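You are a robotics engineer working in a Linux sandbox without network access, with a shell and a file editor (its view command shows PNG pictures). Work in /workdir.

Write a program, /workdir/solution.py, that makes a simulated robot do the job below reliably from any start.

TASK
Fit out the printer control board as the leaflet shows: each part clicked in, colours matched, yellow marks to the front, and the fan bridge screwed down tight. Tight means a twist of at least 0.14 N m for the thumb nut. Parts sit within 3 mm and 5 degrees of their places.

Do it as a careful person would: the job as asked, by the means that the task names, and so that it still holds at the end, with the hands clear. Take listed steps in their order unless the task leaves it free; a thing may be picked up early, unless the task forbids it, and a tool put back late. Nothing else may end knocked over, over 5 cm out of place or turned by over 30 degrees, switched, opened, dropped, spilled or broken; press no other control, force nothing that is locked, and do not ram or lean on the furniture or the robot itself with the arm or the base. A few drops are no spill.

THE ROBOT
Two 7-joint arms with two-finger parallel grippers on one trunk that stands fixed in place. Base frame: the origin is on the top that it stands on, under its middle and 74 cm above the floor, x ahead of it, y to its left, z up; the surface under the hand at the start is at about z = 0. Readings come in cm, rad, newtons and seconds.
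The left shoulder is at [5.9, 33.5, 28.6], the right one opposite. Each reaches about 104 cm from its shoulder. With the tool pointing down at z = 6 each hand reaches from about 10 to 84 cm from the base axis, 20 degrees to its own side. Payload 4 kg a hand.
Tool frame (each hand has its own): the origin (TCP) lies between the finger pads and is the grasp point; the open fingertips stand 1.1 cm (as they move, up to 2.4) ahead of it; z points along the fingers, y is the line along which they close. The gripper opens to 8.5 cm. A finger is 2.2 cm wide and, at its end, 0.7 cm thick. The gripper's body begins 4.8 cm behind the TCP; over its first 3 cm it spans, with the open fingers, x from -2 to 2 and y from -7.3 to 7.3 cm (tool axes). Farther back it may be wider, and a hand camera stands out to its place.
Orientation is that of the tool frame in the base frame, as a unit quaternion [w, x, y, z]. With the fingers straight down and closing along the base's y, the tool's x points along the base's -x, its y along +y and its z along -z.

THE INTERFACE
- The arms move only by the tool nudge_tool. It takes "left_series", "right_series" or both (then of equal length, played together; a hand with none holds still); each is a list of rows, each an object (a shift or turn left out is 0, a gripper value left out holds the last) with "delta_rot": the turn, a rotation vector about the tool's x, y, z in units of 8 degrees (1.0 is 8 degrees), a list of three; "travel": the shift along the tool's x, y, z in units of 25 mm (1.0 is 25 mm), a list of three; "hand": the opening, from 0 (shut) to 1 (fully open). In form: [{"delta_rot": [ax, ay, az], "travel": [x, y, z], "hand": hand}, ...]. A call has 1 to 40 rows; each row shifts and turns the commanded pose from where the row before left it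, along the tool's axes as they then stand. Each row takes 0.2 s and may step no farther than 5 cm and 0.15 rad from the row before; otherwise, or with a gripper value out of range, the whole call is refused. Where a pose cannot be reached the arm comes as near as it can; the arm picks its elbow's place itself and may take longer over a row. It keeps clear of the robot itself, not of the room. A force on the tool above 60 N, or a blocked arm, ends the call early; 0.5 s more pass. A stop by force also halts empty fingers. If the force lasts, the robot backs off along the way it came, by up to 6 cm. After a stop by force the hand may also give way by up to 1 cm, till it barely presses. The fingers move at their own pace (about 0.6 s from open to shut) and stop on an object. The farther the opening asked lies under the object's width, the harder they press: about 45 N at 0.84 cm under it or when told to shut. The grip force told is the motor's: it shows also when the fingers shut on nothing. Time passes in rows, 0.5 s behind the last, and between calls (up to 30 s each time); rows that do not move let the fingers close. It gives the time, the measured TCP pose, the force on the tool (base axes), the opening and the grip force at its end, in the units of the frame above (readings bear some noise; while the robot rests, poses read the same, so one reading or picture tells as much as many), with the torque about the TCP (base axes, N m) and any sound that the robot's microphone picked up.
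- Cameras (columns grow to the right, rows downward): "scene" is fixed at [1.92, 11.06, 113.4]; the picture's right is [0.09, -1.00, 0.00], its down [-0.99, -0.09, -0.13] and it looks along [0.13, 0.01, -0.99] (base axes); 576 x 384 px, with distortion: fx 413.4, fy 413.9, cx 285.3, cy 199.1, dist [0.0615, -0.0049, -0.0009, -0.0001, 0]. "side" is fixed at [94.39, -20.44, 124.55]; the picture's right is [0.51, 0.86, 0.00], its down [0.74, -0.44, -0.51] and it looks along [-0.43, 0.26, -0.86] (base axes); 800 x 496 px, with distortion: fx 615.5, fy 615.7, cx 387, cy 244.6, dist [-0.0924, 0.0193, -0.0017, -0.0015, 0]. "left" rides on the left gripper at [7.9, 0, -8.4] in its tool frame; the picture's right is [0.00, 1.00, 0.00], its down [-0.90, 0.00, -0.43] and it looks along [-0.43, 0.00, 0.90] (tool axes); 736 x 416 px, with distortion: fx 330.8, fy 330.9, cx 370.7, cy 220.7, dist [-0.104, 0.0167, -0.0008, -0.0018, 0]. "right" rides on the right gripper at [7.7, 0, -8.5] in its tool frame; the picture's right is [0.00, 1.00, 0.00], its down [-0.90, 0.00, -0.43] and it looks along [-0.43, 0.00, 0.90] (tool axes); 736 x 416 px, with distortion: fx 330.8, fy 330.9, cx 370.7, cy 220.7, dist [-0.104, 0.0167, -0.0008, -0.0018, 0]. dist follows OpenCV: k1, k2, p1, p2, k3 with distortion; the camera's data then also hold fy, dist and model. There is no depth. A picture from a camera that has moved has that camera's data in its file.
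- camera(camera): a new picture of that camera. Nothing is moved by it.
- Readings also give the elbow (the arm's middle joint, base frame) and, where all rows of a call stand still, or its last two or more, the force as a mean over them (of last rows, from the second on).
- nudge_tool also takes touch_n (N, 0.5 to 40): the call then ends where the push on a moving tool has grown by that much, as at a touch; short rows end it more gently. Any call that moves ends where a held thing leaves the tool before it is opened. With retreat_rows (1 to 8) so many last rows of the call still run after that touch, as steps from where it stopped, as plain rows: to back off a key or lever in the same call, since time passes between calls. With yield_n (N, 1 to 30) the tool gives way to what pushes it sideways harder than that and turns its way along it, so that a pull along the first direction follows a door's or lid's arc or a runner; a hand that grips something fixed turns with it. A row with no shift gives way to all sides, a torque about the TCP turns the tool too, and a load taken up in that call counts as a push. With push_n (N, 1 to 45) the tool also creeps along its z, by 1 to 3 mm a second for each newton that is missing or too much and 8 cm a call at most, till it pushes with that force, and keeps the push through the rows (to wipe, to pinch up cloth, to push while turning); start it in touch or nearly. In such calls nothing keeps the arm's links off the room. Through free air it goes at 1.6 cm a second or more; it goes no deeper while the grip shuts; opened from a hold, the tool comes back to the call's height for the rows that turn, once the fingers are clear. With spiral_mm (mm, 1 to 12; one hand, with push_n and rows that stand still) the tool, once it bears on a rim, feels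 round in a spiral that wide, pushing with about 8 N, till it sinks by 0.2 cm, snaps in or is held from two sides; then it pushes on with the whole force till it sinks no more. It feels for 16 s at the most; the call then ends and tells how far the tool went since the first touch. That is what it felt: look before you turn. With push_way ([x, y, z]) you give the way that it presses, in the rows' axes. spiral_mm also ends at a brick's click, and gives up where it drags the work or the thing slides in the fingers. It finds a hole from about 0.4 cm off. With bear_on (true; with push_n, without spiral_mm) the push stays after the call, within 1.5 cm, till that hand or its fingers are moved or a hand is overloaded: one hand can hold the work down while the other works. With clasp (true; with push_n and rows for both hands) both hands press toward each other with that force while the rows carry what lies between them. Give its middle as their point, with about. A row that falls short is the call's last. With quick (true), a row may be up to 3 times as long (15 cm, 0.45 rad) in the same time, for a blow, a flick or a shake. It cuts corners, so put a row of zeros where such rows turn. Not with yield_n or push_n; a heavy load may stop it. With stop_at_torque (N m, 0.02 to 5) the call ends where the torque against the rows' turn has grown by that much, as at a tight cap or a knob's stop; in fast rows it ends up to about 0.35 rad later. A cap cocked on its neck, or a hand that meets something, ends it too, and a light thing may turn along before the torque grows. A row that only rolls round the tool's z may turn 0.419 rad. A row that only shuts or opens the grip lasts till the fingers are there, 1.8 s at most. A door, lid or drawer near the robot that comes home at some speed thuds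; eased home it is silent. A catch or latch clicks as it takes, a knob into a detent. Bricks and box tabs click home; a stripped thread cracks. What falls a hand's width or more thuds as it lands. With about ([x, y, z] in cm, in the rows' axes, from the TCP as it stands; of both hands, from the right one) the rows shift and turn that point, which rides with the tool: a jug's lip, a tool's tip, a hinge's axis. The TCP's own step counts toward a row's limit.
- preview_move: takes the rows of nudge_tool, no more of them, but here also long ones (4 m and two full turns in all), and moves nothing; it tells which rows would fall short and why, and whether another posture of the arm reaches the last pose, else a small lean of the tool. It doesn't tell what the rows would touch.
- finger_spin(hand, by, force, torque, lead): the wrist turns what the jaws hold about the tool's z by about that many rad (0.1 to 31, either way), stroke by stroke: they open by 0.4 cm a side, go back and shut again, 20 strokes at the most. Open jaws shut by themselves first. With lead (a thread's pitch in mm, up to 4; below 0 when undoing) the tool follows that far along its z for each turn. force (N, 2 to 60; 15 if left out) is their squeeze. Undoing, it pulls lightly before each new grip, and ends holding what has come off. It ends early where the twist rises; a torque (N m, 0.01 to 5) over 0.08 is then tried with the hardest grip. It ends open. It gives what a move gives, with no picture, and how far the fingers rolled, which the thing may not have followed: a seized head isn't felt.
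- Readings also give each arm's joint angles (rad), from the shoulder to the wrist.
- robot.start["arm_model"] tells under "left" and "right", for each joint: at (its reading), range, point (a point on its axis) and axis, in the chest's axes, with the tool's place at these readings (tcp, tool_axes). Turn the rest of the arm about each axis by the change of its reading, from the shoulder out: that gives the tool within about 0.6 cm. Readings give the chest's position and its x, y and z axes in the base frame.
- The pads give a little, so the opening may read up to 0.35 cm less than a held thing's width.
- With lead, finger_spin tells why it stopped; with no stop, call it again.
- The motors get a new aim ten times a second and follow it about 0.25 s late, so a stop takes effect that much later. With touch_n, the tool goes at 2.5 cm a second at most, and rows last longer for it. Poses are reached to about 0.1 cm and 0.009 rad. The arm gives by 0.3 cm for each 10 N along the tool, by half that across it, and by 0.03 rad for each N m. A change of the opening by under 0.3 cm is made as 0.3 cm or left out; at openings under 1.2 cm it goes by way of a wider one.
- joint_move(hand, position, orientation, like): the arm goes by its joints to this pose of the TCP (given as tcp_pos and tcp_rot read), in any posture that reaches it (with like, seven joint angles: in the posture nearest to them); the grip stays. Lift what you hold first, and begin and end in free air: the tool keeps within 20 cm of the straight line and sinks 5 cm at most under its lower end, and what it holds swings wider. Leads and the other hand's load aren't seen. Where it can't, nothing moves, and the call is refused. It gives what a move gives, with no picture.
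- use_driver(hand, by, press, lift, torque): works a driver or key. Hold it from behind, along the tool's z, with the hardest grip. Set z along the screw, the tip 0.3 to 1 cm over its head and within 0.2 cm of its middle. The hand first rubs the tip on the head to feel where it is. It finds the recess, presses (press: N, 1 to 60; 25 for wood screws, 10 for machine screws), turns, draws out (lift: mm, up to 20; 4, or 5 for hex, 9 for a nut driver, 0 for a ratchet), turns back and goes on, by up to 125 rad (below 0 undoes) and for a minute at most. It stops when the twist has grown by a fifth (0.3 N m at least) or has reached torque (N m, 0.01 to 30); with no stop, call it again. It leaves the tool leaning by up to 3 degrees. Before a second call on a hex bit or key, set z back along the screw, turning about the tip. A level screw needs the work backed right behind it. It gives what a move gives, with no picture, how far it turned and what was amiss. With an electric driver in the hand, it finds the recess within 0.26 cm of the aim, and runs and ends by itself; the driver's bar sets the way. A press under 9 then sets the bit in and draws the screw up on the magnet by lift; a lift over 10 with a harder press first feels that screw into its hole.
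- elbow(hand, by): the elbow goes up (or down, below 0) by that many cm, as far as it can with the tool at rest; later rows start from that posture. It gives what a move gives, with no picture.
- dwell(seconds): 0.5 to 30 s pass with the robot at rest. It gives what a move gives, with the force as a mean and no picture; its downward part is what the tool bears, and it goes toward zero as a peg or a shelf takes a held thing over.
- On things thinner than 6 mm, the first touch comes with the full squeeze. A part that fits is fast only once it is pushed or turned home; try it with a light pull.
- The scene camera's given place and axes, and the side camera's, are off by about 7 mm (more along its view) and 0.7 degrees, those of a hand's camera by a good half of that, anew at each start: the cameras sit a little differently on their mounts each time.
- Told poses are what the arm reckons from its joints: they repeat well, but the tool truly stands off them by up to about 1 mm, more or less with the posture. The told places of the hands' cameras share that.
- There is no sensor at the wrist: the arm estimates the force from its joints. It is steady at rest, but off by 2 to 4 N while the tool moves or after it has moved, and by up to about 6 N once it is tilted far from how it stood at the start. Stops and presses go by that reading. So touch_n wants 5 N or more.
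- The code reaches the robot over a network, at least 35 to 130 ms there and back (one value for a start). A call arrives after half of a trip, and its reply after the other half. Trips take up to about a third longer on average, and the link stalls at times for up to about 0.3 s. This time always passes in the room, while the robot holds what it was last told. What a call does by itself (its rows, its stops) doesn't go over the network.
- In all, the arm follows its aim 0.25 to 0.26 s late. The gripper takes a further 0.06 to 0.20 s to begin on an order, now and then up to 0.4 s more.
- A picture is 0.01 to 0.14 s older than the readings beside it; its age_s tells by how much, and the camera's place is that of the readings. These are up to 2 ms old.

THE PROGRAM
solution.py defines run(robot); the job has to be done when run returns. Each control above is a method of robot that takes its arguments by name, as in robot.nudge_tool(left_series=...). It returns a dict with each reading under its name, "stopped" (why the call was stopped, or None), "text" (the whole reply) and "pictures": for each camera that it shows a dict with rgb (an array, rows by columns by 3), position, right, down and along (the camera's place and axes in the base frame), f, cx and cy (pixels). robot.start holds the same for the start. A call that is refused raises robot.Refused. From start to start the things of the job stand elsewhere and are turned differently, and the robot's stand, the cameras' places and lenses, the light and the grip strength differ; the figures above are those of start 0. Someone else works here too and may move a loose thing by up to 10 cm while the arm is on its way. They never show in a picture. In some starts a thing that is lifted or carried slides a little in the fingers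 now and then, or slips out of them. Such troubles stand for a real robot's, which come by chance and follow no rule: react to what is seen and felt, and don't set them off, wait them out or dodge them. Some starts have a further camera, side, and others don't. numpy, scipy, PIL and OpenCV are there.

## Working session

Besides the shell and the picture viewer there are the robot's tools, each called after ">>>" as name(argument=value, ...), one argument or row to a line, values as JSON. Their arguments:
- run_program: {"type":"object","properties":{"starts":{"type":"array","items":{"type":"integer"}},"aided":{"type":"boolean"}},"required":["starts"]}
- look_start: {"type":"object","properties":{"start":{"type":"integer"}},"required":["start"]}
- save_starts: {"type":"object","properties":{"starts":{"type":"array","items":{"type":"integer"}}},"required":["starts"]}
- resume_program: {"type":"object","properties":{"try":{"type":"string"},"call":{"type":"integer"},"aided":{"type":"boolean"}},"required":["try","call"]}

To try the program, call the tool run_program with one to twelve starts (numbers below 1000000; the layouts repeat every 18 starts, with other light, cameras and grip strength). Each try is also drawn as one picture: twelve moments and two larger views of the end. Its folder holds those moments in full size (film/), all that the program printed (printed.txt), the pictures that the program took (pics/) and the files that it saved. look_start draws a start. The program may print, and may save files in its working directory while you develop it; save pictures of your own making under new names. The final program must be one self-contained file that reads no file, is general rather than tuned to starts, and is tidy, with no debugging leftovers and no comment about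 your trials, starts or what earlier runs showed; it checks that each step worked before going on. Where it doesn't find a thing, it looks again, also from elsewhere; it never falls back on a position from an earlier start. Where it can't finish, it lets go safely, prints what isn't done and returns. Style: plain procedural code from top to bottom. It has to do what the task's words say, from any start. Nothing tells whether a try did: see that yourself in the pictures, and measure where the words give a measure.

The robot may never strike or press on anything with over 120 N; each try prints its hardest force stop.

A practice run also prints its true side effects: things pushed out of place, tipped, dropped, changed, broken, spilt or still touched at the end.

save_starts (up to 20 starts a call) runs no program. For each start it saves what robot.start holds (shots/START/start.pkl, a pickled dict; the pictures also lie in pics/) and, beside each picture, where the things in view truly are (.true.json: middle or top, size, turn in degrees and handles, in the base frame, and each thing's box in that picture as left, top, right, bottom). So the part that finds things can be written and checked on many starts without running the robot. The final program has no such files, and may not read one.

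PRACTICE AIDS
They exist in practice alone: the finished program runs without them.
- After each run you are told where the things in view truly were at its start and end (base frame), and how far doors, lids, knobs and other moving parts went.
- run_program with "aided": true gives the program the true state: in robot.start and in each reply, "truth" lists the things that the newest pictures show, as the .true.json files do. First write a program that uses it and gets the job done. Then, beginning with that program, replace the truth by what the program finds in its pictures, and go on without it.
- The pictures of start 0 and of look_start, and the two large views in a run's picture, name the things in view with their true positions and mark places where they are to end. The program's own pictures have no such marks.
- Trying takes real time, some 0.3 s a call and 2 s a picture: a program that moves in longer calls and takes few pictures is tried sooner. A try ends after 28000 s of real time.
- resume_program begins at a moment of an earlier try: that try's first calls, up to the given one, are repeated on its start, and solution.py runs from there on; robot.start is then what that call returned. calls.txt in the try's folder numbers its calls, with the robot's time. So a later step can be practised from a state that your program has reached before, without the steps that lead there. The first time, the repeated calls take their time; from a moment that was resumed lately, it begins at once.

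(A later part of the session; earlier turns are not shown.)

```bash
cd /workdir/dev; cat src/33_find.py src/34_locate.py src/35_scene.py
```

```text
# ---------------------------------------------------------------- finding things

GRID_STEP = 0.5
GRID = np.stack(np.meshgrid(np.arange(-10, 70, GRID_STEP), np.arange(-68, 86, GRID_STEP), [0.8]), -1)[:, :, 0]
FLAT = np.array([1, 1, 0, 0, 0, 1])


def gain_over(view, pixel, paint):
    """How much better each paint explains the pixels than the paints that are expected there."""
    odds = paint_odds(sample(view.image, pixel) * view.gain).reshape(len(paint), -1)
    expected = 0.8 * odds[np.arange(len(odds)), paint] + 0.2 * odds[:, VAGUE]
    return np.clip(np.log(0.95 * odds + 0.05 * odds[:, VAGUE:VAGUE + 1]) - np.log(expected)[:, None], -3, 3)


def table_map(views, known):
    """The mean evidence for each paint over a grid just above the table.

    Pale wood hardly differs from the table in colour, so its evidence is that of a light ridge."""
    total, count = 0, 0.7
    for view in views:
        eye = camera_pose(view)[:3, 3]
        pixel, depth = project(view, GRID)
        seen = in_picture(view, pixel, depth, 1).ravel()
        away = (GRID - eye).reshape(-1, 3)
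        reach, paint = np.zeros(len(away)), np.full(len(away), VAGUE)
        reach[seen], paint[seen], _ = paint_along(TABLE, pose(), eye, unit(away[seen]), view.hiders + known)
        weight = ((reach > np.linalg.norm(away, axis=1) - 2) * unit(away)[:, 2] ** 2).astype(np.float32)
        gain = np.maximum(gain_over(view, pixel, paint), -1)
        light = np.log(sample(view.image, pixel).sum(2) + 20)
        wooden = cv2.erode(((gain[:, VAGUE] < 0.5) & (paint == WOOD)).reshape(light.shape) * 1.0, np.ones((5, 5)))
        gain[:, PALE] = (wooden * np.clip(20 * (light - cv2.GaussianBlur(light, (0, 0), 1.6)), -2, 2)).ravel()
        total, count = total + weight[:, None] * gain, count + weight[:, None]
    return (total / count).reshape(GRID.shape[:2] + (-1,))


def table_extent(evidence_map):
    """The cells of the grid that lie within the table's edges."""
    wood = cv2.erode((evidence_map[..., VAGUE] < -0.3).astype(np.uint8), np.ones((3, 3)))
    outline = max(cv2.findContours(wood, cv2.RETR_EXTERNAL, cv2.CHAIN_APPROX_SIMPLE)[0], key=cv2.contourArea)
    corners = cv2.boxPoints(cv2.minAreaRect(outline)).round().astype(np.int32)
    return cv2.fillConvexPoly(np.zeros_like(wood), corners, 1).astype(bool)


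def tops_of(level, apart, count):
    """The cells of the highest local maxima of a map."""
    window = np.ones((2 * int(apart / GRID_STEP) + 1,) * 2)
    rows, columns = np.nonzero((level == cv2.dilate(level, window)) & (level > 0.1))
    return sorted(zip(rows, columns), key=lambda cell: -level[cell])[:count]


def stamp(level, thing, paint, angles, count):
    """The level poses in which the thing's paint, seen from above, best matches a map."""
    size = int(np.linalg.norm(np.abs(bounds(thing)).max(0)[:2]) / GRID_STEP) + 4
    line = np.arange(-size, size + 1) * GRID_STEP
    above = np.stack(np.meshgrid(line, line, [50.0]), -1).reshape(-1, 3)
    scores = []
    for angle in angles:
        solid = cast(thing, above @ turn(angle * Z), np.tile(-Z, (len(above), 1)))[1].reshape(len(line), -1)
        around = cv2.dilate((solid >= 0) * 1.0, np.ones((5, 5))) * (solid < 0)
        kernel = (solid >= 0) * (thing.paint[solid] == PAINT_NAMES.index(paint)) - 0.7 * around
        scores.append(cv2.filter2D(level.astype(np.float32), -1, kernel, borderType=cv2.BORDER_CONSTANT))
    scores = np.array(scores)
    return [pose(turn(angles[scores[:, row, column].argmax()] * Z), GRID[row, column] * [1, 1, 0])
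            for row, column in tops_of(scores.max(0), 6, count)]


def layer(evidence_map, *paints):
    return evidence_map[..., [PAINT_NAMES.index(p) for p in paints]].max(2).astype(np.float32)


def best_views(views, point, known, count):
    """The views that show a point best."""
    worth = []
    for view in views:
        eye = camera_pose(view)[:3, 3]
        points = point + np.array([[0, 0, 0], [1, 1, 0], [1, -1, 0], [-1, 1, 0], [-1, -1, 0]]) * 0.8
        reach = paint_along(TABLE, pose(), eye, unit(points - eye), view.hiders + known)[0]
        distance = np.linalg.norm(point - eye)
        worth.append((in_picture(view, *project(view, points), 4) & (reach > distance - 3.5)).mean() ** 2 / distance)
    return [views[k] for k in np.argsort(worth)[::-1][:count] if worth[k] > 0.1 * max(worth)]


def yaws(count, full=2 * np.pi):
    return turn(np.arange(count)[:, None] * full / count * Z)


def scorer(thing, views, centre, radius, known):
    closeups = [evidence(view, centre, radius, known) for view in views]
    return lambda frames: region_score(thing, frames, closeups)[0]


def match_board(view, frame, slack):
    """The board's edges matched in one view, whose camera may be off by the slack; None if they don't fit."""
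    score = scorer(BOARD, [view], frame[:3, 3], 16, [])
    frame = climb(score, frame[None].copy(), np.zeros(3), FLAT * slack * [1, 1, 0, 0, 0, 0.03], 1, 6, 5)[0][0]
    frame, matches = fit_edges(BOARD, frame, [view], (5, 4, 3, 2), 0.3, (1, 1, 1, 0.02, 0.02, 0.05))
    if matches and len(matches[0].weight) > 150 and edge_agreement(matches, frame) > 0.35:
        return matches[0]
    return None


def match_fingers(view):
    """The fingers' edges matched in a view, from the best of several first guesses."""
    fingers, bare = view.hiders[0][0], Record(**{**vars(view), "hiders": []})
    score = scorer(fingers, [bare], view.tool[:3, 3], 8, [])
    frame = climb(score, view.tool[None].copy(), np.zeros(3), [0.4, 0.4, 0.4, 0, 0, 0], 1, 6, 5)[0][0]
    ray = unit(frame[:3, 3] - view.told[:3, 3])
    fits = [fit_edges(fingers, pose(at=by * ray) @ frame, [bare], (9, 6, 4, 3, 2), 0.15, (1, 1, 1, 0.01, 0.01, 0.01))
            for by in (-0.4, 0.4, 1.2)]
    frame, matches = max(fits, key=lambda fit: edge_agreement(fit[1], fit[0]))
    return matches[0] if edge_agreement(matches, frame) > 0.4 else None


def calibrate(hands, views, board):
    """Correct the hand cameras' mounts from the fingers and the board; gives the board's pose."""
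    showing = [v for v in views if in_picture(v, *project(v, board[:3, 3]), 0)]
    on_board = [m for m in (match_board(v, board, 0.7) for v in showing) if m]
    on_fingers = [m for m in map(match_fingers, views[::2]) if m]
    names = [hand.name for hand in hands]

    def errors(value):
        frame = board @ twist(value[12:])
        return np.concatenate([
            edge_errors(m, frame if k < len(on_board) else m.view.tool,
                        m.view.told @ twist(value[6 * names.index(m.view.hand):][:6]))
            for k, m in enumerate(on_board + on_fingers)])

    value = np.r_[hands[0].mount, hands[1].mount, np.zeros(6)]
    spread = np.r_[np.tile([0.5, 0.5, 0.5, 0.01, 0.01, 0.01], 2), 2, 2, 0.004, 1e-5, 1e-5, 0.1]
    weight = np.concatenate([0.2 * m.weight for m in on_board] + [m.weight for m in on_fingers])
    for scale in (10, 3, 1.2):
        value = solve(errors, weight, value, spread, scale)
    hands[0].mount[:], hands[1].mount[:] = value[:6], value[6:12]
    log("calibrate", len(on_board), len(showing), len(on_fingers), value, [round(float(np.median(np.abs(edge_errors(m, board @ twist(value[12:]), camera_pose(m.view))))), 1) for m in on_board], [round(float(np.median(np.abs(edge_errors(m, m.view.tool, camera_pose(m.view))))), 1) for m in on_fingers])  #DBG
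    return board @ twist(value[12:])


def middle_of(thing):
    return np.mean(bounds(thing), 0)


def turn_onto(a, b):
    """The least turn that takes one direction onto another."""
    axis = np.cross(a, b)
    if np.linalg.norm(axis) < 1e-6:
        axis = 1e-9 * np.cross(a, np.eye(3)[np.abs(a).argmin()])
    return turn(unit(axis) * np.arccos(np.clip(a @ b, -1, 1)))


def resting_ways(thing):
    """The directions in the thing's frame that may point down when it rests on a level top."""
    if "ways" not in thing.cache:
        hull = ConvexHull(corners_of(thing))
        ways = []
        for normal in hull.equations[:, :3]:
            face = hull.simplices[hull.equations[:, :3] @ normal > 0.9999]
            plane = turn_onto(normal, Z)[:2].T
            outline = cv2.convexHull((hull.points[face.ravel()] @ plane).astype(np.float32))
            if cv2.pointPolygonTest(outline, tuple(middle_of(thing) @ plane), True) > 0.02 and \
                    all(normal @ way < 0.999 for way in ways):
                ways.append(normal)
        thing.cache["ways"] = np.array(ways)
    return thing.cache["ways"]


def corners_of(thing):
    square = np.array(list(itertools.product((-1, 1), repeat=3)))
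    circle = np.array([(np.cos(a), np.sin(a), z) for a in np.arange(24) * np.pi / 12 for z in (-1, 1)])
    return np.concatenate([middle + half * (circle if is_round else square)
                           for middle, half, is_round in zip(thing.middle, thing.half, thing.round)
                           if half[2] > 0.03])


def distinct(thing, frames, count):
    """The first few of the poses that differ from each other."""
    kept = []
    for frame in frames:
        if len(kept) < count and not any(is_like(thing, frame, other, 0.5, 0.45) for other in kept):
            kept.append(frame)
    return kept


def is_like(thing, a, b, distance, angle):
    """Whether two poses put a thing in the same place, a ring's turn about its axis aside."""
    along = abs(a[:3, 2] @ b[:3, 2]) if is_reversible(thing) else a[:3, 2] @ b[:3, 2]
    apart = np.arccos(np.clip(along, -1, 1)) if is_ring(thing) else angle_between(a[:3, :3], b[:3, :3])
    return apart < angle and np.linalg.norm(carry(a, middle_of(thing)) - carry(b, middle_of(thing))) < distance


def search_part(thing, views, centre, slack, known):
    """A few likely poses of a small thing near a point, by its colours alone, with their scores."""
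    middle = middle_of(thing)
    radius = np.linalg.norm(bounds(thing)[1] - middle)
    closeups = [evidence(view, centre, radius + 1.5 * slack + 0.5, known) for view in views]
    corners = corners_of(thing).astype(np.float32)

    def score(frames):
        sunk = np.maximum(-(frames[:, 2, :3].astype(np.float32) @ corners.T).min(1) - frames[:, 2, 3] - 0.1, 0)
        return region_score(thing, frames, closeups)[0] - 10 * sunk ** 2 * len(views)

    downs = np.array([-Z, Z, X, unit(X - Z)]) if is_ring(thing) else np.r_[np.eye(3), -np.eye(3)]
    rots = (yaws(14)[:, None] @ np.array([turn_onto(down, -Z) for down in downs])).reshape(-1, 3, 3)
    frames, values = climb(score, pose(rots, centre - rots @ middle), middle,
                           [0.6 * slack, 0.6 * slack, 0.4, 0.3, 0.3, 0.3], 8, 9, 10)
    return distinct(thing, frames[values > values[0] - 0.2 * abs(values[0]) - 0.1], 3), closeups


def settled(thing, frame, known):
    """The pose close by in which the thing rests on the level top under it, or None."""
    ways, middle = resting_ways(thing) @ frame[:3, :3].T, middle_of(thing)
    rot = turn_onto(ways[ways[:, 2].argmin()], -Z) @ frame[:3, :3]
    level = pose(rot, carry(frame, middle) - rot @ middle)
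    above = carry(frame, middle) + 0.5 * Z
    top = above[2] - paint_along(TABLE, pose(), above, -Z[None], known)[0][0]
    drop = carry(level, corners_of(thing))[:, 2].min() - top
    return shift(z=-drop) @ level if abs(drop) < 0.6 else None


def judge(thing, frame, matches, closeups):
    """How well a pose fits: its colours, for each unit of the area that the thing usually shows, and its edges."""
    usual = surface_of(thing)[2].sum(1).mean() * sum(c.weight * c.share for c in closeups)
    colours, edges = region_score(thing, frame[None], closeups)[0][0] / (usual + 1e-6), edge_agreement(matches, frame)
    return Record(frame=frame, matches=matches, colours=colours, edges=edges, value=colours + 1.5 * edges,
                  amount=colours * surface_of(thing)[2].sum(1).mean())


def edge_step(thing):
    return np.linalg.norm(np.subtract(*bounds(thing))) / 45 + 0.04


def polish(thing, frame, views, closeups, known):
    """The better of the free and the resting fit from a pose; a thing only stays askew where it leans on another."""
    step = edge_step(thing)
    free = judge(thing, *fit_edges(thing, frame, views, (4, 2, 2), step, known=known), closeups)
    level = settled(thing, free.frame, known)
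    if level is None:
        return free
    resting = judge(thing, *fit_edges(thing, level, views, (4, 2, 2), step, FLAT * 0.5 + 1e-5, np.eye(3), known), closeups)
    leans = room_clearance(known, carry(free.frame, hull_points(thing))[None], np.zeros(len(hull_points(thing))), False)
    resting.value += 0.2 if leans[0] < 0.3 else 0.8
    return max(free, resting, key=lambda fit: fit.value)


def half_turned(frame):
    return frame @ pose(turn(np.pi * Z))


def end_for_end(thing, frame):
    """The pose that is most easily taken for the given one."""
    return frame @ pose(turn(np.pi * X), 2 * middle_of(thing)) if is_ring(thing) else half_turned(frame)


def locate_part(thing, views, centre, slack, known, earlier):
    """The best fit of a small thing near a point, where it had an earlier pose."""
    guesses, closeups = search_part(thing, views, centre, slack, known)
    best = max((polish(thing, guess, views, closeups, known) for guess in guesses + [earlier]), key=lambda fit: fit.value)
    return max(best, polish(thing, end_for_end(thing, best.frame), views, closeups, known), key=lambda fit: fit.value)


HALF_TURN = np.arange(0, 180, 4) * DEG


def best_level_fit(thing, frames, views, known, lean=pose()):
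    """Refine guesses for a thing that stands level by its edges. Gives the best and how well its edges agree."""
    fits = [(None, 0.0)]
    for frame in frames:
        showing = best_views(views, frame[:3, 3], known, 6)
        frame, matches = fit_edges(thing, frame @ lean, showing, (7, 4, 2, 2), 0.4,
                                   FLAT * [1, 1, 0, 0, 0, 0.1] + 1e-5, np.eye(3), known)
        fits.append((frame @ inverse(lean), edge_agreement(matches, frame)))
    return max(fits, key=lambda fit: fit[1])


def find_board(views, evidence_map):
    """The board's pose to about a centimetre, or None."""
    found = [(100, None)]
    for frame in stamp(layer(evidence_map, "board"), BOARD, "board", HALF_TURN, 3):
        frame = shift(z=BOARD_HEIGHT) @ frame
        score = scorer(BOARD, best_views(views, frame[:3, 3], [], 4), frame[:3, 3], 18, [])
        frames, values = climb(score, np.array([frame, half_turned(frame)]), np.zeros(3), FLAT * [1, 1, 0, 0, 0, 0.05], 2)
        found.append((values[0], frames[0]))
    log("board", [round(f[0]) for f in found])  #DBG
    return max(found, key=lambda f: f[0])[1]


def find_leaflet(views, evidence_map, board):
    """The pose of the leaflet's foot, which stands behind the board and faces it."""
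    front = shape([box("vague", 0, 4, 0, 0.5, 42, 8), box("open", 0, 14, 0, 0.5, 48, 12)])
    behind = np.abs(carry(inverse(board), GRID) - 25 * Y).max(2) < 40
    angles = np.arctan2(board[1, 0], board[0, 0]) + np.arange(-12, 13, 1.5) * DEG
    frames = stamp(np.clip(layer(evidence_map, "vague"), -1, 1) * behind, front, "vague", angles, 2)
    return best_level_fit(LEAFLET, [f @ shift(x) for f in frames for x in (-0.8, 0, 0.8)], views, [], LEAFLET_LEAN)


def locate_bridge(thing, views, evidence_map, known):
    """The best fit of the fan bridge, which may lie askew on something, or None."""
    middle, fits = middle_of(thing), []
    for frame in stamp(layer(evidence_map, "teal"), thing, "teal", HALF_TURN, 1):
        views = best_views(views, carry(frame, middle), known, 5)
        closeups = [evidence(view, carry(frame, middle), 13, known) for view in views]
        starts = np.array([frame @ pose(turn(a * X), z * Z) for a in (-0.4, 0, 0.4) for z in (0.2, 1.4)])
        frames = climb(lambda f: region_score(thing, f, closeups)[0], starts, middle, [0.5] * 3 + [0.1, 0.1, 0.05], 3)[0]
        fits += [judge(thing, *fit_edges(thing, f, views, (5, 3, 2, 2), 0.25, known=known), closeups) for f in frames]
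    return max(fits, key=lambda fit: fit.value, default=None)


def leftover(thing, frame, views, known):
    """The area close around a fitted part, in its own usual area, that neither it nor the known things explain."""
    centre, radius = carry(frame, middle_of(thing)), np.linalg.norm(np.subtract(*bounds(thing))) / 2 + 0.9
    areas = [np.clip(evidence(v, centre, radius, known + [(thing, frame)]).gain[:, VAGUE] - 0.5, 0, 1).mean() for v in views]
    return np.median(areas) * 4 * radius ** 2 / surface_of(thing)[2].sum(1).mean()


def worth(thing, fit, views, known):
    """How convincing a fit is as a whole; the real part gets about 2 or more."""
    return fit.amount * (0.3 + fit.edges) * max(0.0, 1 - leftover(thing, fit.frame, views, known))


def find_parts(parts, views, evidence_map, known):
    """Give each of the small parts the best fitting place at which none of the others fits better."""
    found = []
    for thing in {id(p.thing): p.thing for p in parts}.values():
        main = PAINT_NAMES[thing.paint[0]]
        plain = main in ("white", "navy", "black")
        level = np.maximum(layer(evidence_map, main, "black" if plain else main), 0)
        level = cv2.GaussianBlur(level, (0, 0), 1.2) - 1.3 * cv2.GaussianBlur(level, (0, 0), 4)
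        for cell in tops_of(level, 1.5, 12 if plain else 5):
            showing = best_views(views, GRID[cell], known, 3)
            guesses, closeups = search_part(thing, showing, GRID[cell], 0.8, known) if showing else ([], [])
            if guesses and judge(thing, guesses[0], [], closeups).colours > 0.5 and \
                    leftover(thing, guesses[0], showing, known) < 1.2:
                fit = polish(thing, guesses[0], showing, closeups, known)
                doubts = sum(np.linalg.norm(carry(fit.frame, middle_of(thing)) - place) < 1.5
                             for part in parts if part.thing is thing for place in part.ruled_out)
                found.append((worth(thing, fit, showing, known) * 0.6 ** doubts, thing, fit.frame))
    for value, thing, frame in sorted(found, key=lambda f: -f[0]):
        waiting = [p for p in parts if p.thing is thing and p.frame is None]
        taken = any(np.linalg.norm(centre_of(p) - carry(frame, middle_of(thing))) < 1.1
                    for p in parts if p.frame is not None)
        log("   candidate", [p.name for p in parts if p.thing is thing][0], value, carry(frame, middle_of(thing)), "" if waiting and not taken else "spare") if value > 1.5 and not taken else None  #DBG
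        if waiting and not taken and value > 1.5:
            waiting[0].frame = frame


def centre_of(part):
    return carry(part.frame, middle_of(part.thing))


def find_clutter(views, evidence_map, known):
    """Whatever else stands on the table, as columns as high as no view sees the table through them."""
    foreign = layer(evidence_map, "vague") > 0.5
    for thing, frame in known:
        foreign[foreign] = distance_to(thing, carry(inverse(frame), GRID[foreign])) > 1.2
    heights = np.zeros(foreign.shape, np.float32)
    if foreign.any():
        columns = GRID[foreign][:, None] + np.outer(np.arange(0, 28, 1.5), Z)
        solid = np.ones(columns.shape[:2], bool)
        for view in views:
            pixel, depth = project(view, columns)
            odds = paint_odds(sample(view.image, pixel) * view.gain)
            solid &= ~(in_picture(view, pixel, depth, 1) & (odds[..., WOOD] > 2 * odds[..., VAGUE]))
        heights[foreign] = 1.5 * solid.cumprod(1).sum(1)
    heights *= cv2.morphologyEx(np.sign(heights), cv2.MORPH_OPEN, np.ones((3, 3)))
    heights, places = cv2.dilate(heights, np.ones((3, 3)))[1::3, 1::3], GRID[1::3, 1::3]
    count, labels = cv2.connectedComponents((heights > 0).astype(np.uint8))
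    return [(shape([box("vague", x, y, 0, height + 0.8, 1.5, 1.5)
                    for (x, y, _), height in zip(places[labels == k], heights[labels == k])]), pose())
            for k in range(1, count)]
```

```bash
cd /workdir/dev; cat src/40_arm.py src/41_moves.py src/42_cell.py
```

```text
# ---------------------------------------------------------------- the arms

FULL_GAP = 8.5
ARM_BALLS = [(1, 1, 3, 0.0, 7.0)] + [(1, 1, 3, t, 6.3) for t in (0.12, 0.24, 0.36, 0.48)] + \
    [(2, 1, 3, t, 6.0) for t in (0.6, 0.73, 0.86)] + [(3, 3, 5, 0.0, 7.2)] + \
    [(3, 3, 5, t, 5.6) for t in (0.17, 0.33)] + [(4, 3, 5, t, 4.9) for t in (0.47, 0.6, 0.73, 0.86)] + \
    [(5, 5, 6, 0.0, 5.9), (5, 5, 6, 0.25, 5.2), (5, 5, 6, 0.5, 4.4), (6, 5, 6, 0.75, 4.4)]
UPPER_ARM, WRIST = 7, 15
HAND_BALLS = np.array([(0, 0, -14.8, 4.4), (0, 0, -12, 4.4), (0, 1.9, -8.3, 2.9), (0, -1.9, -8.3, 2.9),
                       (0, 0, -6.2, 2.3), (8.1, 0, -9.6, 2.6), (5.4, 0, -11, 1.5), (-4.1, 0, -9, 2.1),
                       (-4.1, 0, -10.9, 2.1)] + [(5.5, y, -14.8, 2.6) for y in (-3, -1, 1, 3)])


def make_hand(name, start):
    model = start["arm_model"][name]
    chest = pose(np.array(start["chest axes"], float).T, np.array(start["chest position"], float))
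    points = carry(chest, np.array(model["point"], float))
    link, first, last, share, radius = (np.array(column) for column in zip(*ARM_BALLS))
    tool_axes = Rotation.from_matrix(np.array(model["tool_axes"], float).T).as_matrix()
    return Record(name=name, axes=unit(np.array(model["axis"], float)) @ chest[:3, :3].T, points=points,
                  at=np.array(model["at"], float), limits=np.array(model["range"], float).T,
                  home=chest @ pose(tool_axes, np.array(model["tcp"], float)), side=np.sign(points[0, 1]),
                  ball_link=link, ball_radius=radius,
                  ball_home=points[first] + share[:, None] * (points[last] - points[first]),
                  mount=np.zeros(6), gains=[], held=None)


def link_frames(hand, joints):
    rots = turn(hand.axes * (joints - hand.at)[..., None])
    steps = pose(rots, hand.points - (rots @ hand.points[..., None])[..., 0])
    return np.stack(list(itertools.accumulate(np.swapaxes(steps, 0, 1), np.matmul)), 1)


def tool_at(hand, joints):
    return link_frames(hand, np.atleast_2d(joints))[:, 6] @ hand.home


def strain(hand, joints):
    """How near each joint is to an end of its range: 0 when far, -1 or 1 at the lower or upper end."""
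    zone = np.array([0.8, 0.5, 0.8, 0.4, 0.8, 0.4, 0.6])
    return np.clip(1 - (hand.limits[1] - joints) / zone, 0, 2) - np.clip(1 - (joints - hand.limits[0]) / zone, 0, 2)


def solve_arm(hand, targets, seeds, rounds=12, wrap=False):
    """Joint angles near the seeds that put the tool at the targets, and whether they do."""
    joints = np.array(seeds, float)
    for step in range(rounds + 1):
        frames = link_frames(hand, joints)
        tool = frames[:, 6] @ hand.home
        error = np.c_[(targets[:, :3, 3] - tool[:, :3, 3]) / 30,
                      turn_vector(targets[:, :3, :3] @ np.swapaxes(tool[:, :3, :3], 1, 2))]
        size = np.linalg.norm(error, axis=1, keepdims=True)
        if step == rounds:
            return joints, (size[:, 0] < 0.004) & (np.abs(strain(hand, joints)).max(1) < 0.85)
        axes = (frames[..., :3, :3] @ hand.axes[..., None])[..., 0]
        points = (frames[..., :3, :3] @ hand.points[..., None])[..., 0] + frames[..., :3, 3]
        slope = np.concatenate([np.cross(axes, tool[:, None, :3, 3] - points) / 30, axes], 2)
        ease = -0.2 * strain(hand, joints) * (step < rounds - 3)
        want = error * np.minimum(1, 0.8 / (size + 1e-9)) - (ease[:, None] @ slope)[:, 0]
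        square = np.swapaxes(slope, 1, 2) @ slope + (1e-4 + 0.03 * np.minimum(size, 1))[..., None] * np.eye(6)
        joints = joints + ease + (slope @ np.linalg.solve(square, want[..., None]))[..., 0]
        if wrap:
            joints[:, ::2] = (joints[:, ::2] + np.pi) % (2 * np.pi) - np.pi
        joints[:, 1::2] = np.clip(joints[:, 1::2], *hand.limits[:, 1::2])


def postures(hand, targets, kinds=4):
    """Several postures for each target: the target's index and the joint angles of each."""
    if not hasattr(hand, "seeds"):
        random = np.random.default_rng(0)
        seeds = random.uniform([-2.6, -0.5, -1.6, 0.3, -2.2, -1.9, 0], [2.6, 1.5, 1.6, 2.5, 2.2, 1.9, 0], (30000, 7))
        frames = link_frames(hand, seeds)
        hand.seeds = seeds[carry(frames[:, 2], hand.points[3:4])[:, 0, 2] > 45]
        hand.seed_tools = tool_at(hand, hand.seeds)
    keys = [np.c_[t[:, :3, 3] - 31 * t[:, :3, 2], 25 * t[:, :3, 2]] for t in (targets, hand.seed_tools)]
    apart = (keys[1] ** 2).sum(1) - 2 * keys[0] @ keys[1].T + 25 * (hand.seeds[:, [2, 4]] ** 2).sum(1)
    nearest = np.argpartition(apart, kinds - 1, axis=1)[:, :kinds - 1]
    seeds = np.concatenate([np.tile(hand.joints, (len(targets), 1, 1)), hand.seeds[nearest]], 1).reshape(-1, 7)
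    index = np.repeat(np.arange(len(targets)), kinds)
    rest = np.swapaxes(tool_at(hand, seeds)[:, :3, :3], 1, 2) @ targets[index, :3, :3]
    roll = np.arctan2(rest[:, 1, 0] - rest[:, 0, 1], rest[:, 0, 0] + rest[:, 1, 1])
    seeds[:, 6] += roll * np.sign(hand.axes[6] @ hand.home[:3, 2])
    joints, reached = solve_arm(hand, targets[index], seeds, 16, wrap=True)
    return index[reached], joints[reached]


def hand_balls(gap, held=None):
    """Balls (x, y, z, radius) in the tool's frame that cover the hand and what it holds."""
    tip, face = finger_tip(gap), gap / 2
    finger = [(x, face + 0.35, tip - 0.35 - 0.6 * k, 0.35) for x in (-0.75, -0.25, 0.25, 0.75) for k in range(6)]
    finger += [(x, face + y, tip, 0) for x in (-1.1, -0.37, 0.37, 1.1) for y in (0, 0.7)]
    finger += [(x, face + 0.95, tip - 1.0 - 0.7 * k, 0.4) for x in (-0.38, 0.38) for k in range(4)]
    finger += [(x, face + y, tip - z, r) for x in (-0.7, 0.7)
               for y, z, r in ((0.9, 4.5, 1.1), (2.3, 4.9, 1.1), (0.3, 6.5, 1.4))]
    finger += [(0, (face + 2.6) * (1 - t) + 5.6 * t, (tip - 5) * (1 - t) - 6.8 * t, 1.9) for t in (0.35, 0.7, 1)]
    balls = [HAND_BALLS, finger, np.array(finger) * [1, -1, 1, 1]]
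    if held is not None:
        thing, in_hand = held
        balls.append(np.c_[carry(in_hand, hull_points(thing)), np.full(len(hull_points(thing)), 0.05)])
    return np.concatenate(balls)


def hull_points(thing):
    """A few points spread over the thing's edges."""
    if "hull" not in thing.cache:
        solid, place, _ = edge_points(thing, 50 * X, 0.25)
        points = thing.middle[solid] + thing.half[solid] * place
        chosen = list(np.unique((points @ sphere_points(40).T).argmax(0)))
        apart = np.linalg.norm(points[:, None] - points[chosen], axis=2).min(1)
        while apart.max() > 0.5 and len(chosen) < 70:
            chosen.append(apart.argmax())
            apart = np.minimum(apart, np.linalg.norm(points - points[chosen[-1]], axis=1))
        thing.cache["hull"] = points[chosen]
    return thing.cache["hull"]


def load_of(hand):
    return None if hand.held is None else (hand.held.thing, hand.held.in_hand)


def arm_balls(hand, joints, balls):
    """Middles (postures x balls x 3) and radii of the balls that cover the arm, then the hand."""
    frames = link_frames(hand, np.atleast_2d(joints))
    links = frames[:, hand.ball_link]
    middles = (links[..., :3, :3] @ hand.ball_home[..., None])[..., 0] + links[..., :3, 3]
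    return (np.concatenate([middles, carry(frames[:, 6] @ hand.home, balls[:, :3])], 1),
            np.r_[hand.ball_radius, balls[:, 3]])


def room_clearance(things, middles, radii, table=True, limit=4.0):
    """The least distance (up to the limit) from each set of balls to the table and the things."""
    flat, flat_radii = middles.reshape(-1, 3), np.tile(radii, len(middles))
    least = np.minimum(flat[:, 2] - flat_radii, limit) if table else np.full(len(flat), limit)
    lows = flat[:, 2] - flat_radii - least
    for thing, frame in things:
        low, high = bounds(thing)
        near = np.flatnonzero(lows < frame[2, 3] + np.maximum(frame[2, :3] * low, frame[2, :3] * high).sum())
        local = (flat[near] - frame[:3, 3]) @ frame[:3, :3]
        inside = (np.abs(local - (low + high) / 2) - (high - low) / 2).max(1) - flat_radii[near] < least[near]
        near = near[inside]
        if len(near):
            least[near] = np.minimum(least[near], distance_to(thing, local[inside]) - flat_radii[near])
    return least.reshape(len(middles), len(radii)).min(1)


def ball_clearance(middles, radii, others, other_radii):
    """The least distance between two sets of balls, set by set."""
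    a, b = middles.astype(np.float32), others.astype(np.float32)
    square = (a * a).sum(2)[:, :, None] + (b * b).sum(2)[:, None] - 2 * a @ np.swapaxes(b, 1, 2)
    return (np.sqrt(np.maximum(square, 0)) - (radii[:, None] + other_radii).astype(np.float32)).min((1, 2))


def arm_clearance(hand, joints, balls, things, other_arm=None):
    middles, radii = arm_balls(hand, joints, balls)
    own_foot = hand.points[0] + np.outer([-12, -8, -4, 0, 4, 8], Z)
    other_foot = own_foot * [1, -1, 1]
    least = np.minimum.reduce([
        room_clearance(things, middles[:, 2:], radii[2:]),
        ball_clearance(middles[:, WRIST:], radii[WRIST:], middles[:, :UPPER_ARM], radii[:UPPER_ARM]),
        ball_clearance(middles[:, WRIST:], radii[WRIST:], own_foot[None], np.full(6, 4.9)),
        ball_clearance(middles, radii, other_foot[None], np.linspace(4.9, 9, 6))])
    if other_arm is not None:
        least = np.minimum(least, ball_clearance(middles, radii, *other_arm))
    return least


def arm_shapes(hand):
    """Rods that stand for an arm's links where they hide things from a camera."""
    frames = link_frames(hand, hand.joints[None])[0]
    chain = [carry(frames[k], hand.points[k]) for k in (1, 3, 5)] + [carry(hand.tool, -12 * Z)]
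    return [(shape([rod("vague", 0, 0, -4, np.linalg.norm(b - a) + 4, width)]), pose(turn_onto(Z, unit(b - a)), a))
            for a, b, width in zip(chain, chain[1:], (12, 10.5, 9))]


# ---------------------------------------------------------------- moving

class Slipped(Exception):
    """A held part has left the fingers."""


def note_readings(cell, reply):
    for hand in cell.hands:
        if hand.name + "_tcp_pos" in reply:
            w, x, y, z = reply[hand.name + "_tcp_rot"]
            hand.tool = pose(Rotation.from_quat([x, y, z, w]).as_matrix(), np.array(reply[hand.name + "_tcp_pos"]))
            hand.joints = np.array(reply[hand.name + "_joint angles"], float)
            hand.gap = reply[hand.name + "_finger_gap"]
            hand.force = np.array(reply[hand.name + "_contact_force"], float)
    log_reply(cell, reply)  #DBG
    cell.clicks += any(sound in str(reply.get("heard")) for sound in ("snap", "click"))
    for hand in cell.hands:
        if hand.held is not None and hand.gap < 0.12:
            forget(hand.held, hand.tool[:3, 3] * [1, 1, 0])
            hand.held = None
            raise Slipped
    return reply


def forget(part, last_place):
    part.frame, part.last_place, part.failed_grips = None, last_place, []


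def rows_through(start, poses, step=4.8, sweep=0.145):
    """Rows that lead the tool from a pose through others, in steps no longer than given."""
    rows = []
    for end in poses:
        change = inverse(start) @ end
        vector = turn_vector(change[:3, :3])
        count = int(np.ceil(max(np.linalg.norm(change[:3, 3]) / step, np.linalg.norm(vector) / sweep, 1e-6)))
        for k in range(count):
            rows.append({"travel": (change[:3, 3] @ turn(vector * k / count) / count / 2.5).tolist(),
                         "delta_rot": (vector / count / (8 * DEG)).tolist()})
        start = end
    return rows


def play(cell, hand, rows, **options):
    """Send rows to one arm, 40 at a time, till they are done or a call is stopped."""
    for first in range(0, len(rows), 40):
        reply = note_readings(cell, cell.robot.nudge_tool(**{hand.name + "_series": rows[first:first + 40]}, **options))
        if reply["stopped"]:
            if hand.held is not None:
                note_readings(cell, cell.robot.dwell(seconds=0.6))
            break
    return reply


def slide(cell, hand, *poses, step=2.5, **options):
    """Move the tool along straight lines through the poses and let it come to rest."""
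    return play(cell, hand, rows_through(hand.tool, poses, step) + [{}, {}], **options)


def settle(cell, hand, target):
    """Take out what is left between the tool and its target after a move."""
    for _ in range(2):
        if not is_near(hand.tool, target, 0.07, 0.006):
            slide(cell, hand, target)


def set_gap(cell, hand, gap):
    return play(cell, hand, [{"hand": float(np.clip(gap / FULL_GAP, 0, 1))}])


def other_of(cell, hand):
    return cell.hands[hand is cell.hands[0]]


def arm_now(hand):
    return arm_balls(hand, hand.joints, hand_balls(hand.gap, load_of(hand)))


def known_things(cell, without=None):
    """The furniture and every part that is not in a hand, as (thing, pose) pairs."""
    return list(cell.furniture.values()) + [(p.thing, p.frame) for p in cell.parts if p.frame is not None
                                            and p is not without and all(h.held is not p for h in cell.hands)]


def obstacles(cell, without=None):
    return known_things(cell, without) + cell.clutter


def fill_path(waypoints, step=0.05):
    pieces = [np.linspace(a, b, int(np.abs(b - a).max() / step) + 2)[1:] for a, b in zip(waypoints, waypoints[1:])]
    return np.concatenate([[waypoints[0]]] + pieces)


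def path_is_clear(hand, path, balls, things, other_arm, at_ends):
    """Whether a path keeps its distance, which may shrink only close to its ends."""
    moved = np.r_[0, np.cumsum(np.abs(np.diff(path, axis=0)).max(1))] * 4
    needed = np.minimum(2.0, np.minimum(at_ends[0] + moved, at_ends[1] + moved[-1] - moved) - 0.3)
    return all((arm_clearance(hand, path[2::every], balls, things, other_arm) >= needed[2::every]).all()
               for every in (6, 1) if len(path) > 2)


def plan_path(hand, goal, balls, things, other_arm):
    """Waypoints in joint space from the present posture to the goal, or None."""
    ends = np.array([hand.joints, goal])
    tools, at_ends = tool_at(hand, ends), arm_clearance(hand, ends, balls, things, other_arm)
    if at_ends[1] < 0:
        return None
    stages = [[[], []]]
    for back, up in ((0, 6), (5, 5), (4, 14), (6, 26)):
        raised = pose(at=up * Z) @ tools @ shift(z=-back)
        joints, reached = solve_arm(hand, raised, ends)
        stages.append([[joints[k]] if reached[k] else stages[-1][k] for k in (0, 1)])
    routes = [a[0] + b[1] for a, b in itertools.product(stages, stages)]
    random = np.random.default_rng(1)
    for _ in range(40):
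        stage = stages[random.integers(len(stages))]
        middle = ends.mean(0) * [1, 0.5, 1, 0.8, 1, 1, 1] + random.normal(0, 0.45, 7)
        routes.append(stage[0] + [np.clip(middle, hand.limits[0] + 0.2, hand.limits[1] - 0.2)] + stage[1])
    routes = {np.array(route).tobytes(): np.array([ends[0]] + route + [goal]) for route in routes}
    for route in sorted(routes.values(), key=lambda r: np.linalg.norm(np.diff(r, axis=0), axis=1).sum()):
        if path_is_clear(hand, fill_path(route), balls, things, other_arm, at_ends):
            return route
    return None


def thin_out(tools):
    """The fewest of the poses that can follow each other as single rows."""
    kept = [0]
    for k in range(2, len(tools)):
        change = inverse(tools[kept[-1]]) @ tools[k]
        if np.linalg.norm(change[:3, 3]) > 4.8 or angle_between(change[:3, :3], np.eye(3)) > 0.145:
            kept.append(k - 1)
    return tools[kept[1:] + [len(tools) - 1]]


def rows_fall_short(cell, hand, poses):
    poses = np.asarray(poses)[np.unique(np.linspace(0, len(poses) - 1, 40).round().astype(int))]
    reply = cell.robot.preview_move(**{hand.name + "_series": rows_through(hand.tool, poses, 400, 3)})
    if "short" in reply["text"]: log("preview", reply["text"][:260])  #DBG
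    return "short" in reply["text"]


def follow(cell, hand, route, target, onward=()):
    """Drive along a route in joint space to the target: by rows where they get there, else by joints."""
    start, tools = hand.tool, thin_out(tool_at(hand, fill_path(route, 0.01)))
    tools[-1] = target
    if not rows_fall_short(cell, hand, list(tools) + list(onward)):
        reply = slide(cell, hand, *tools, step=4.9)
    else:
        for joints in fill_path(route, 1.2)[1:]:
            tool = tool_at(hand, joints)[0]
            x, y, z, w = Rotation.from_matrix(tool[:3, :3]).as_quat()
            try:
                reply = note_readings(cell, cell.robot.joint_move(
                    hand=hand.name, position=tool[:3, 3].tolist(), orientation=[w, x, y, z], like=joints.tolist()))
            except cell.robot.Refused as refusal:
                log("joint_move refused", refusal)  #DBG
                return False
            if reply["stopped"]:
                break
    if reply["stopped"] and hand.held is None:
        shy_away(cell, hand, np.concatenate([[start], tools]))
    return not reply["stopped"] and is_near(hand.tool, target, 0.6, 0.05)


def shy_away(cell, hand, tools):
    """After meeting something unknown on the way: go back a bit, and keep away from there from now on."""
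    stop = np.linalg.norm(tools[:, :3, 3] - hand.tool[:3, 3], axis=1).argmin()
    ahead = carry(tools[min(stop + 1, len(tools) - 1)], -5 * Z)
    cell.clutter.append((shape([rod("vague", *ahead[:2], 0, ahead[2], 8)]), pose()))
    slide(cell, hand, *tools[max(stop - 4, 0):max(stop, 1)][::-1])


def is_near(a, b, distance, angle):
    return np.linalg.norm(a[:3, 3] - b[:3, 3]) < distance and angle_between(a[:3, :3], b[:3, :3]) < angle


def effort(hand, joints):
    """Roughly the seconds that it takes to get into postures, plus a charge for strained joints."""
    away = np.abs(joints - hand.joints) * [2.2, 2.2, 2.0, 1.8, 1.6, 1.4, 1.3]
    return np.linalg.norm(away, axis=-1) + 3 * (strain(hand, joints) ** 2).sum(-1)


def make_way(cell, hand, sweep):
    """Move an idle arm till it is as clear as may be of the balls that the other arm will sweep through."""
    balls, things = hand_balls(hand.gap, load_of(hand)), obstacles(cell)
    here = hand.tool[:3, 3]
    places = [here + [x, hand.side * y, z] for x in (-10, 0, 10) for y in (0, 12, 25) for z in (6, 16)]
    places += [(x, hand.side * y, 30) for x, y in ((40, 25), (40, 45), (30, 65), (10, 75), (-15, 70))]
    rolls = [turn(a * Z) @ DOWN for a in np.arange(4) * np.pi / 2] + [hand.tool[:3, :3]]
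    targets = np.array([pose(rot, np.array(place, float)) for place in places for rot in rolls])
    index, joints = postures(hand, targets, 2)
    middles, radii = arm_balls(hand, joints, balls)
    movable = (radii > 2) & (np.arange(len(radii)) > 2)
    apart = ball_clearance(middles[:, movable], radii[movable], *sweep)
    costs = effort(hand, joints) + 5 * np.maximum(6 - apart, 0)
    free = (k for k in np.argsort(costs) if arm_clearance(hand, joints[k], balls, things)[0] > 3.5)
    for k in itertools.islice(free, 5):
        route = plan_path(hand, joints[k], balls, things, arm_now(other_of(cell, hand)))
        if route is not None and follow(cell, hand, route, targets[index[k]]):
            return


def go(cell, hand, joints, target, onward=(), may_shoo=True):
    """Bring the tool to the target in the given posture; the other arm makes way if it has to."""
    other = other_of(cell, hand)
    balls, things = hand_balls(hand.gap, load_of(hand)), obstacles(cell)
    route = plan_path(hand, joints, balls, things, None if may_shoo else arm_now(other))
    if route is None:
        log("      no route", hand.name, may_shoo, arm_clearance(hand, np.array([hand.joints, joints]), balls, things))  #DBG
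        return False
    if may_shoo:
        beyond = solve_arm(hand, np.array(onward), np.tile(joints, (len(onward), 1)))[0] if len(onward) else []
        middles, radii = arm_balls(hand, fill_path(list(route) + list(beyond), 0.12), balls)
        sweep = middles[:, radii > 1].reshape(1, -1, 3), np.tile(radii[radii > 1] + 2.0, len(middles))
        if ball_clearance(*arm_now(other), *sweep)[0] < 2:
            make_way(cell, other, sweep)
            route = plan_path(hand, joints, balls, things, arm_now(other))
            if route is None: log("      no route after making way", hand.name)  #DBG
    return route is not None and follow(cell, hand, route, target, onward)


def go_near(cell, hand, target, may_shoo=True):
    """Go to a target close by without changing the kind of posture."""
    joints, reached = solve_arm(hand, target[None], hand.joints[None])
    return reached[0] and go(cell, hand, joints[0], target, may_shoo=may_shoo)


def reaches(hand, poses, things, balls, least=0.0):
    """Postures for runs of tool poses (runs x poses) that go through without the arm touching anything.

    Gives the index of the run and the posture at its first pose for each."""
    index, joints = postures(hand, poses[:, 0])
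    good, onward = np.ones(len(index), bool), joints
    for k in range(poses.shape[1] if len(index) else 0):
        if k:
            onward, reached = solve_arm(hand, poses[index, k], onward, 7)
            good &= reached
        good &= arm_clearance(hand, onward, balls, things) > least
    return index[good], joints[good]


def go_to_best(cell, options, may_shoo=True):
    """Go to the cheapest of (hand, targets, costs) options that is in reach. Gives the hand and target."""
    choices, things = [], obstacles(cell)
    for hand, targets, costs in options:
        index, joints = postures(hand, targets)
        if len(index):
            clear = arm_clearance(hand, joints, hand_balls(hand.gap, load_of(hand)), things) > 1.0
            totals = np.broadcast_to(costs, len(targets))[index] + effort(hand, joints)
            choices += [(totals[k], hand, joints[k], targets[index[k]]) for k in np.flatnonzero(clear)]
    for _, hand, joints, target in sorted(choices, key=lambda c: c[0])[:8]:
        if go(cell, hand, joints, target, may_shoo=may_shoo):
            return hand, target
        if len(obstacles(cell)) != len(things):
            break
    return None, None


def make_parts():
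    """The parts in the leaflet's order, each with its place on the board and the turns that leave it the same."""
    same = np.eye(4)[None]
    either_way = pose(yaws(2))
    rows = [(colour + " stepper driver", driver_shape(colour), (x, 3.8, SOCKET_TOP), same)
            for colour, x in DRIVER_PLACES.items()]
    rows += [("relay", relay_shape(), (3.0, -0.8, SOCKET_TOP), same),
             ("processor module", processor_shape(), (-1.4, -2.2, SOCKET_TOP), same),
             ("red fuse", fuse_shape("red"), (-7.2, -0.8, SOCKET_TOP), either_way),
             ("blue fuse", fuse_shape("blue"), (-7.2, -4.4, SOCKET_TOP), either_way),
             ("orange terminal block", terminal_shape("orange", 1.51), (7.8, -4.8, 1.0), same),
             ("green terminal block", terminal_shape("green", 2.03), (3.4, -4.8, 1.0), same)]
    spacer, nut, any_way = spacer_shape(), nut_shape(), pose(yaws(8))
    either_end = np.r_[any_way, any_way @ pose(turn(np.pi * X), 3.4 * Z)]
    rows += [(name + " spacer", spacer, (x, 3.8, 0), either_end) for name, x in (("left", -9.2), ("right", 9.2))]
    rows += [("fan bridge", bridge_shape(), (0, 3.8, 3.4), either_way)]
    rows += [(name + " thumb nut", nut, (x, 3.8, 3.8), any_way) for name, x in (("left", -9.2), ("right", 9.2))]
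    return [Record(name=name, thing=thing, place=shift(*place), turns=turns, frame=None, fitted=False,
                   last_place=None, ruled_out=[], failed_grips=[], misses=0)
            for name, thing, place, turns in rows]


def make_cell(robot):
    """All that is known about the robot and the table. Until it has been seen, the table counts as piled high."""
    hands = [make_hand(name, robot.start) for name in ("left", "right")]
    trunk = [rod("vague", 0, 0, 0, 5, 10), box("vague", -2, 0, 5, 11, 19, 6.4)]
    for hand in hands:
        trunk += [rod("vague", *hand.points[0, :2], 0, 18, 9.4),
                  box("vague", hand.points[0, 0] - 4, hand.points[0, 1], 0, 10, 4, 6)]
    unseen = shape([box("vague", 58, 0, 0, 26.5, 70, 200), box("vague", 0, 80, 0, 26.5, 50, 56),
                    box("vague", 0, 0, 0, 7, 50, 200)])
    cell = Record(robot=robot, hands=hands, parts=make_parts(), clicks=0, clutter=[(unseen, pose())], furniture={
        "trunk": (shape(trunk), pose()),
        "mast": (shape([box("vague", 0, 0, 0, 130, 6.5, 4)]), pose(turn(-12.3 * DEG * Y), (0, 0, 9)))})
    note_readings(cell, robot.start)
    for hand in hands:
        hand.camera = inverse(hand.tool) @ make_view(robot.start["pictures"][hand.name], hand.mount).told
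    return cell
```

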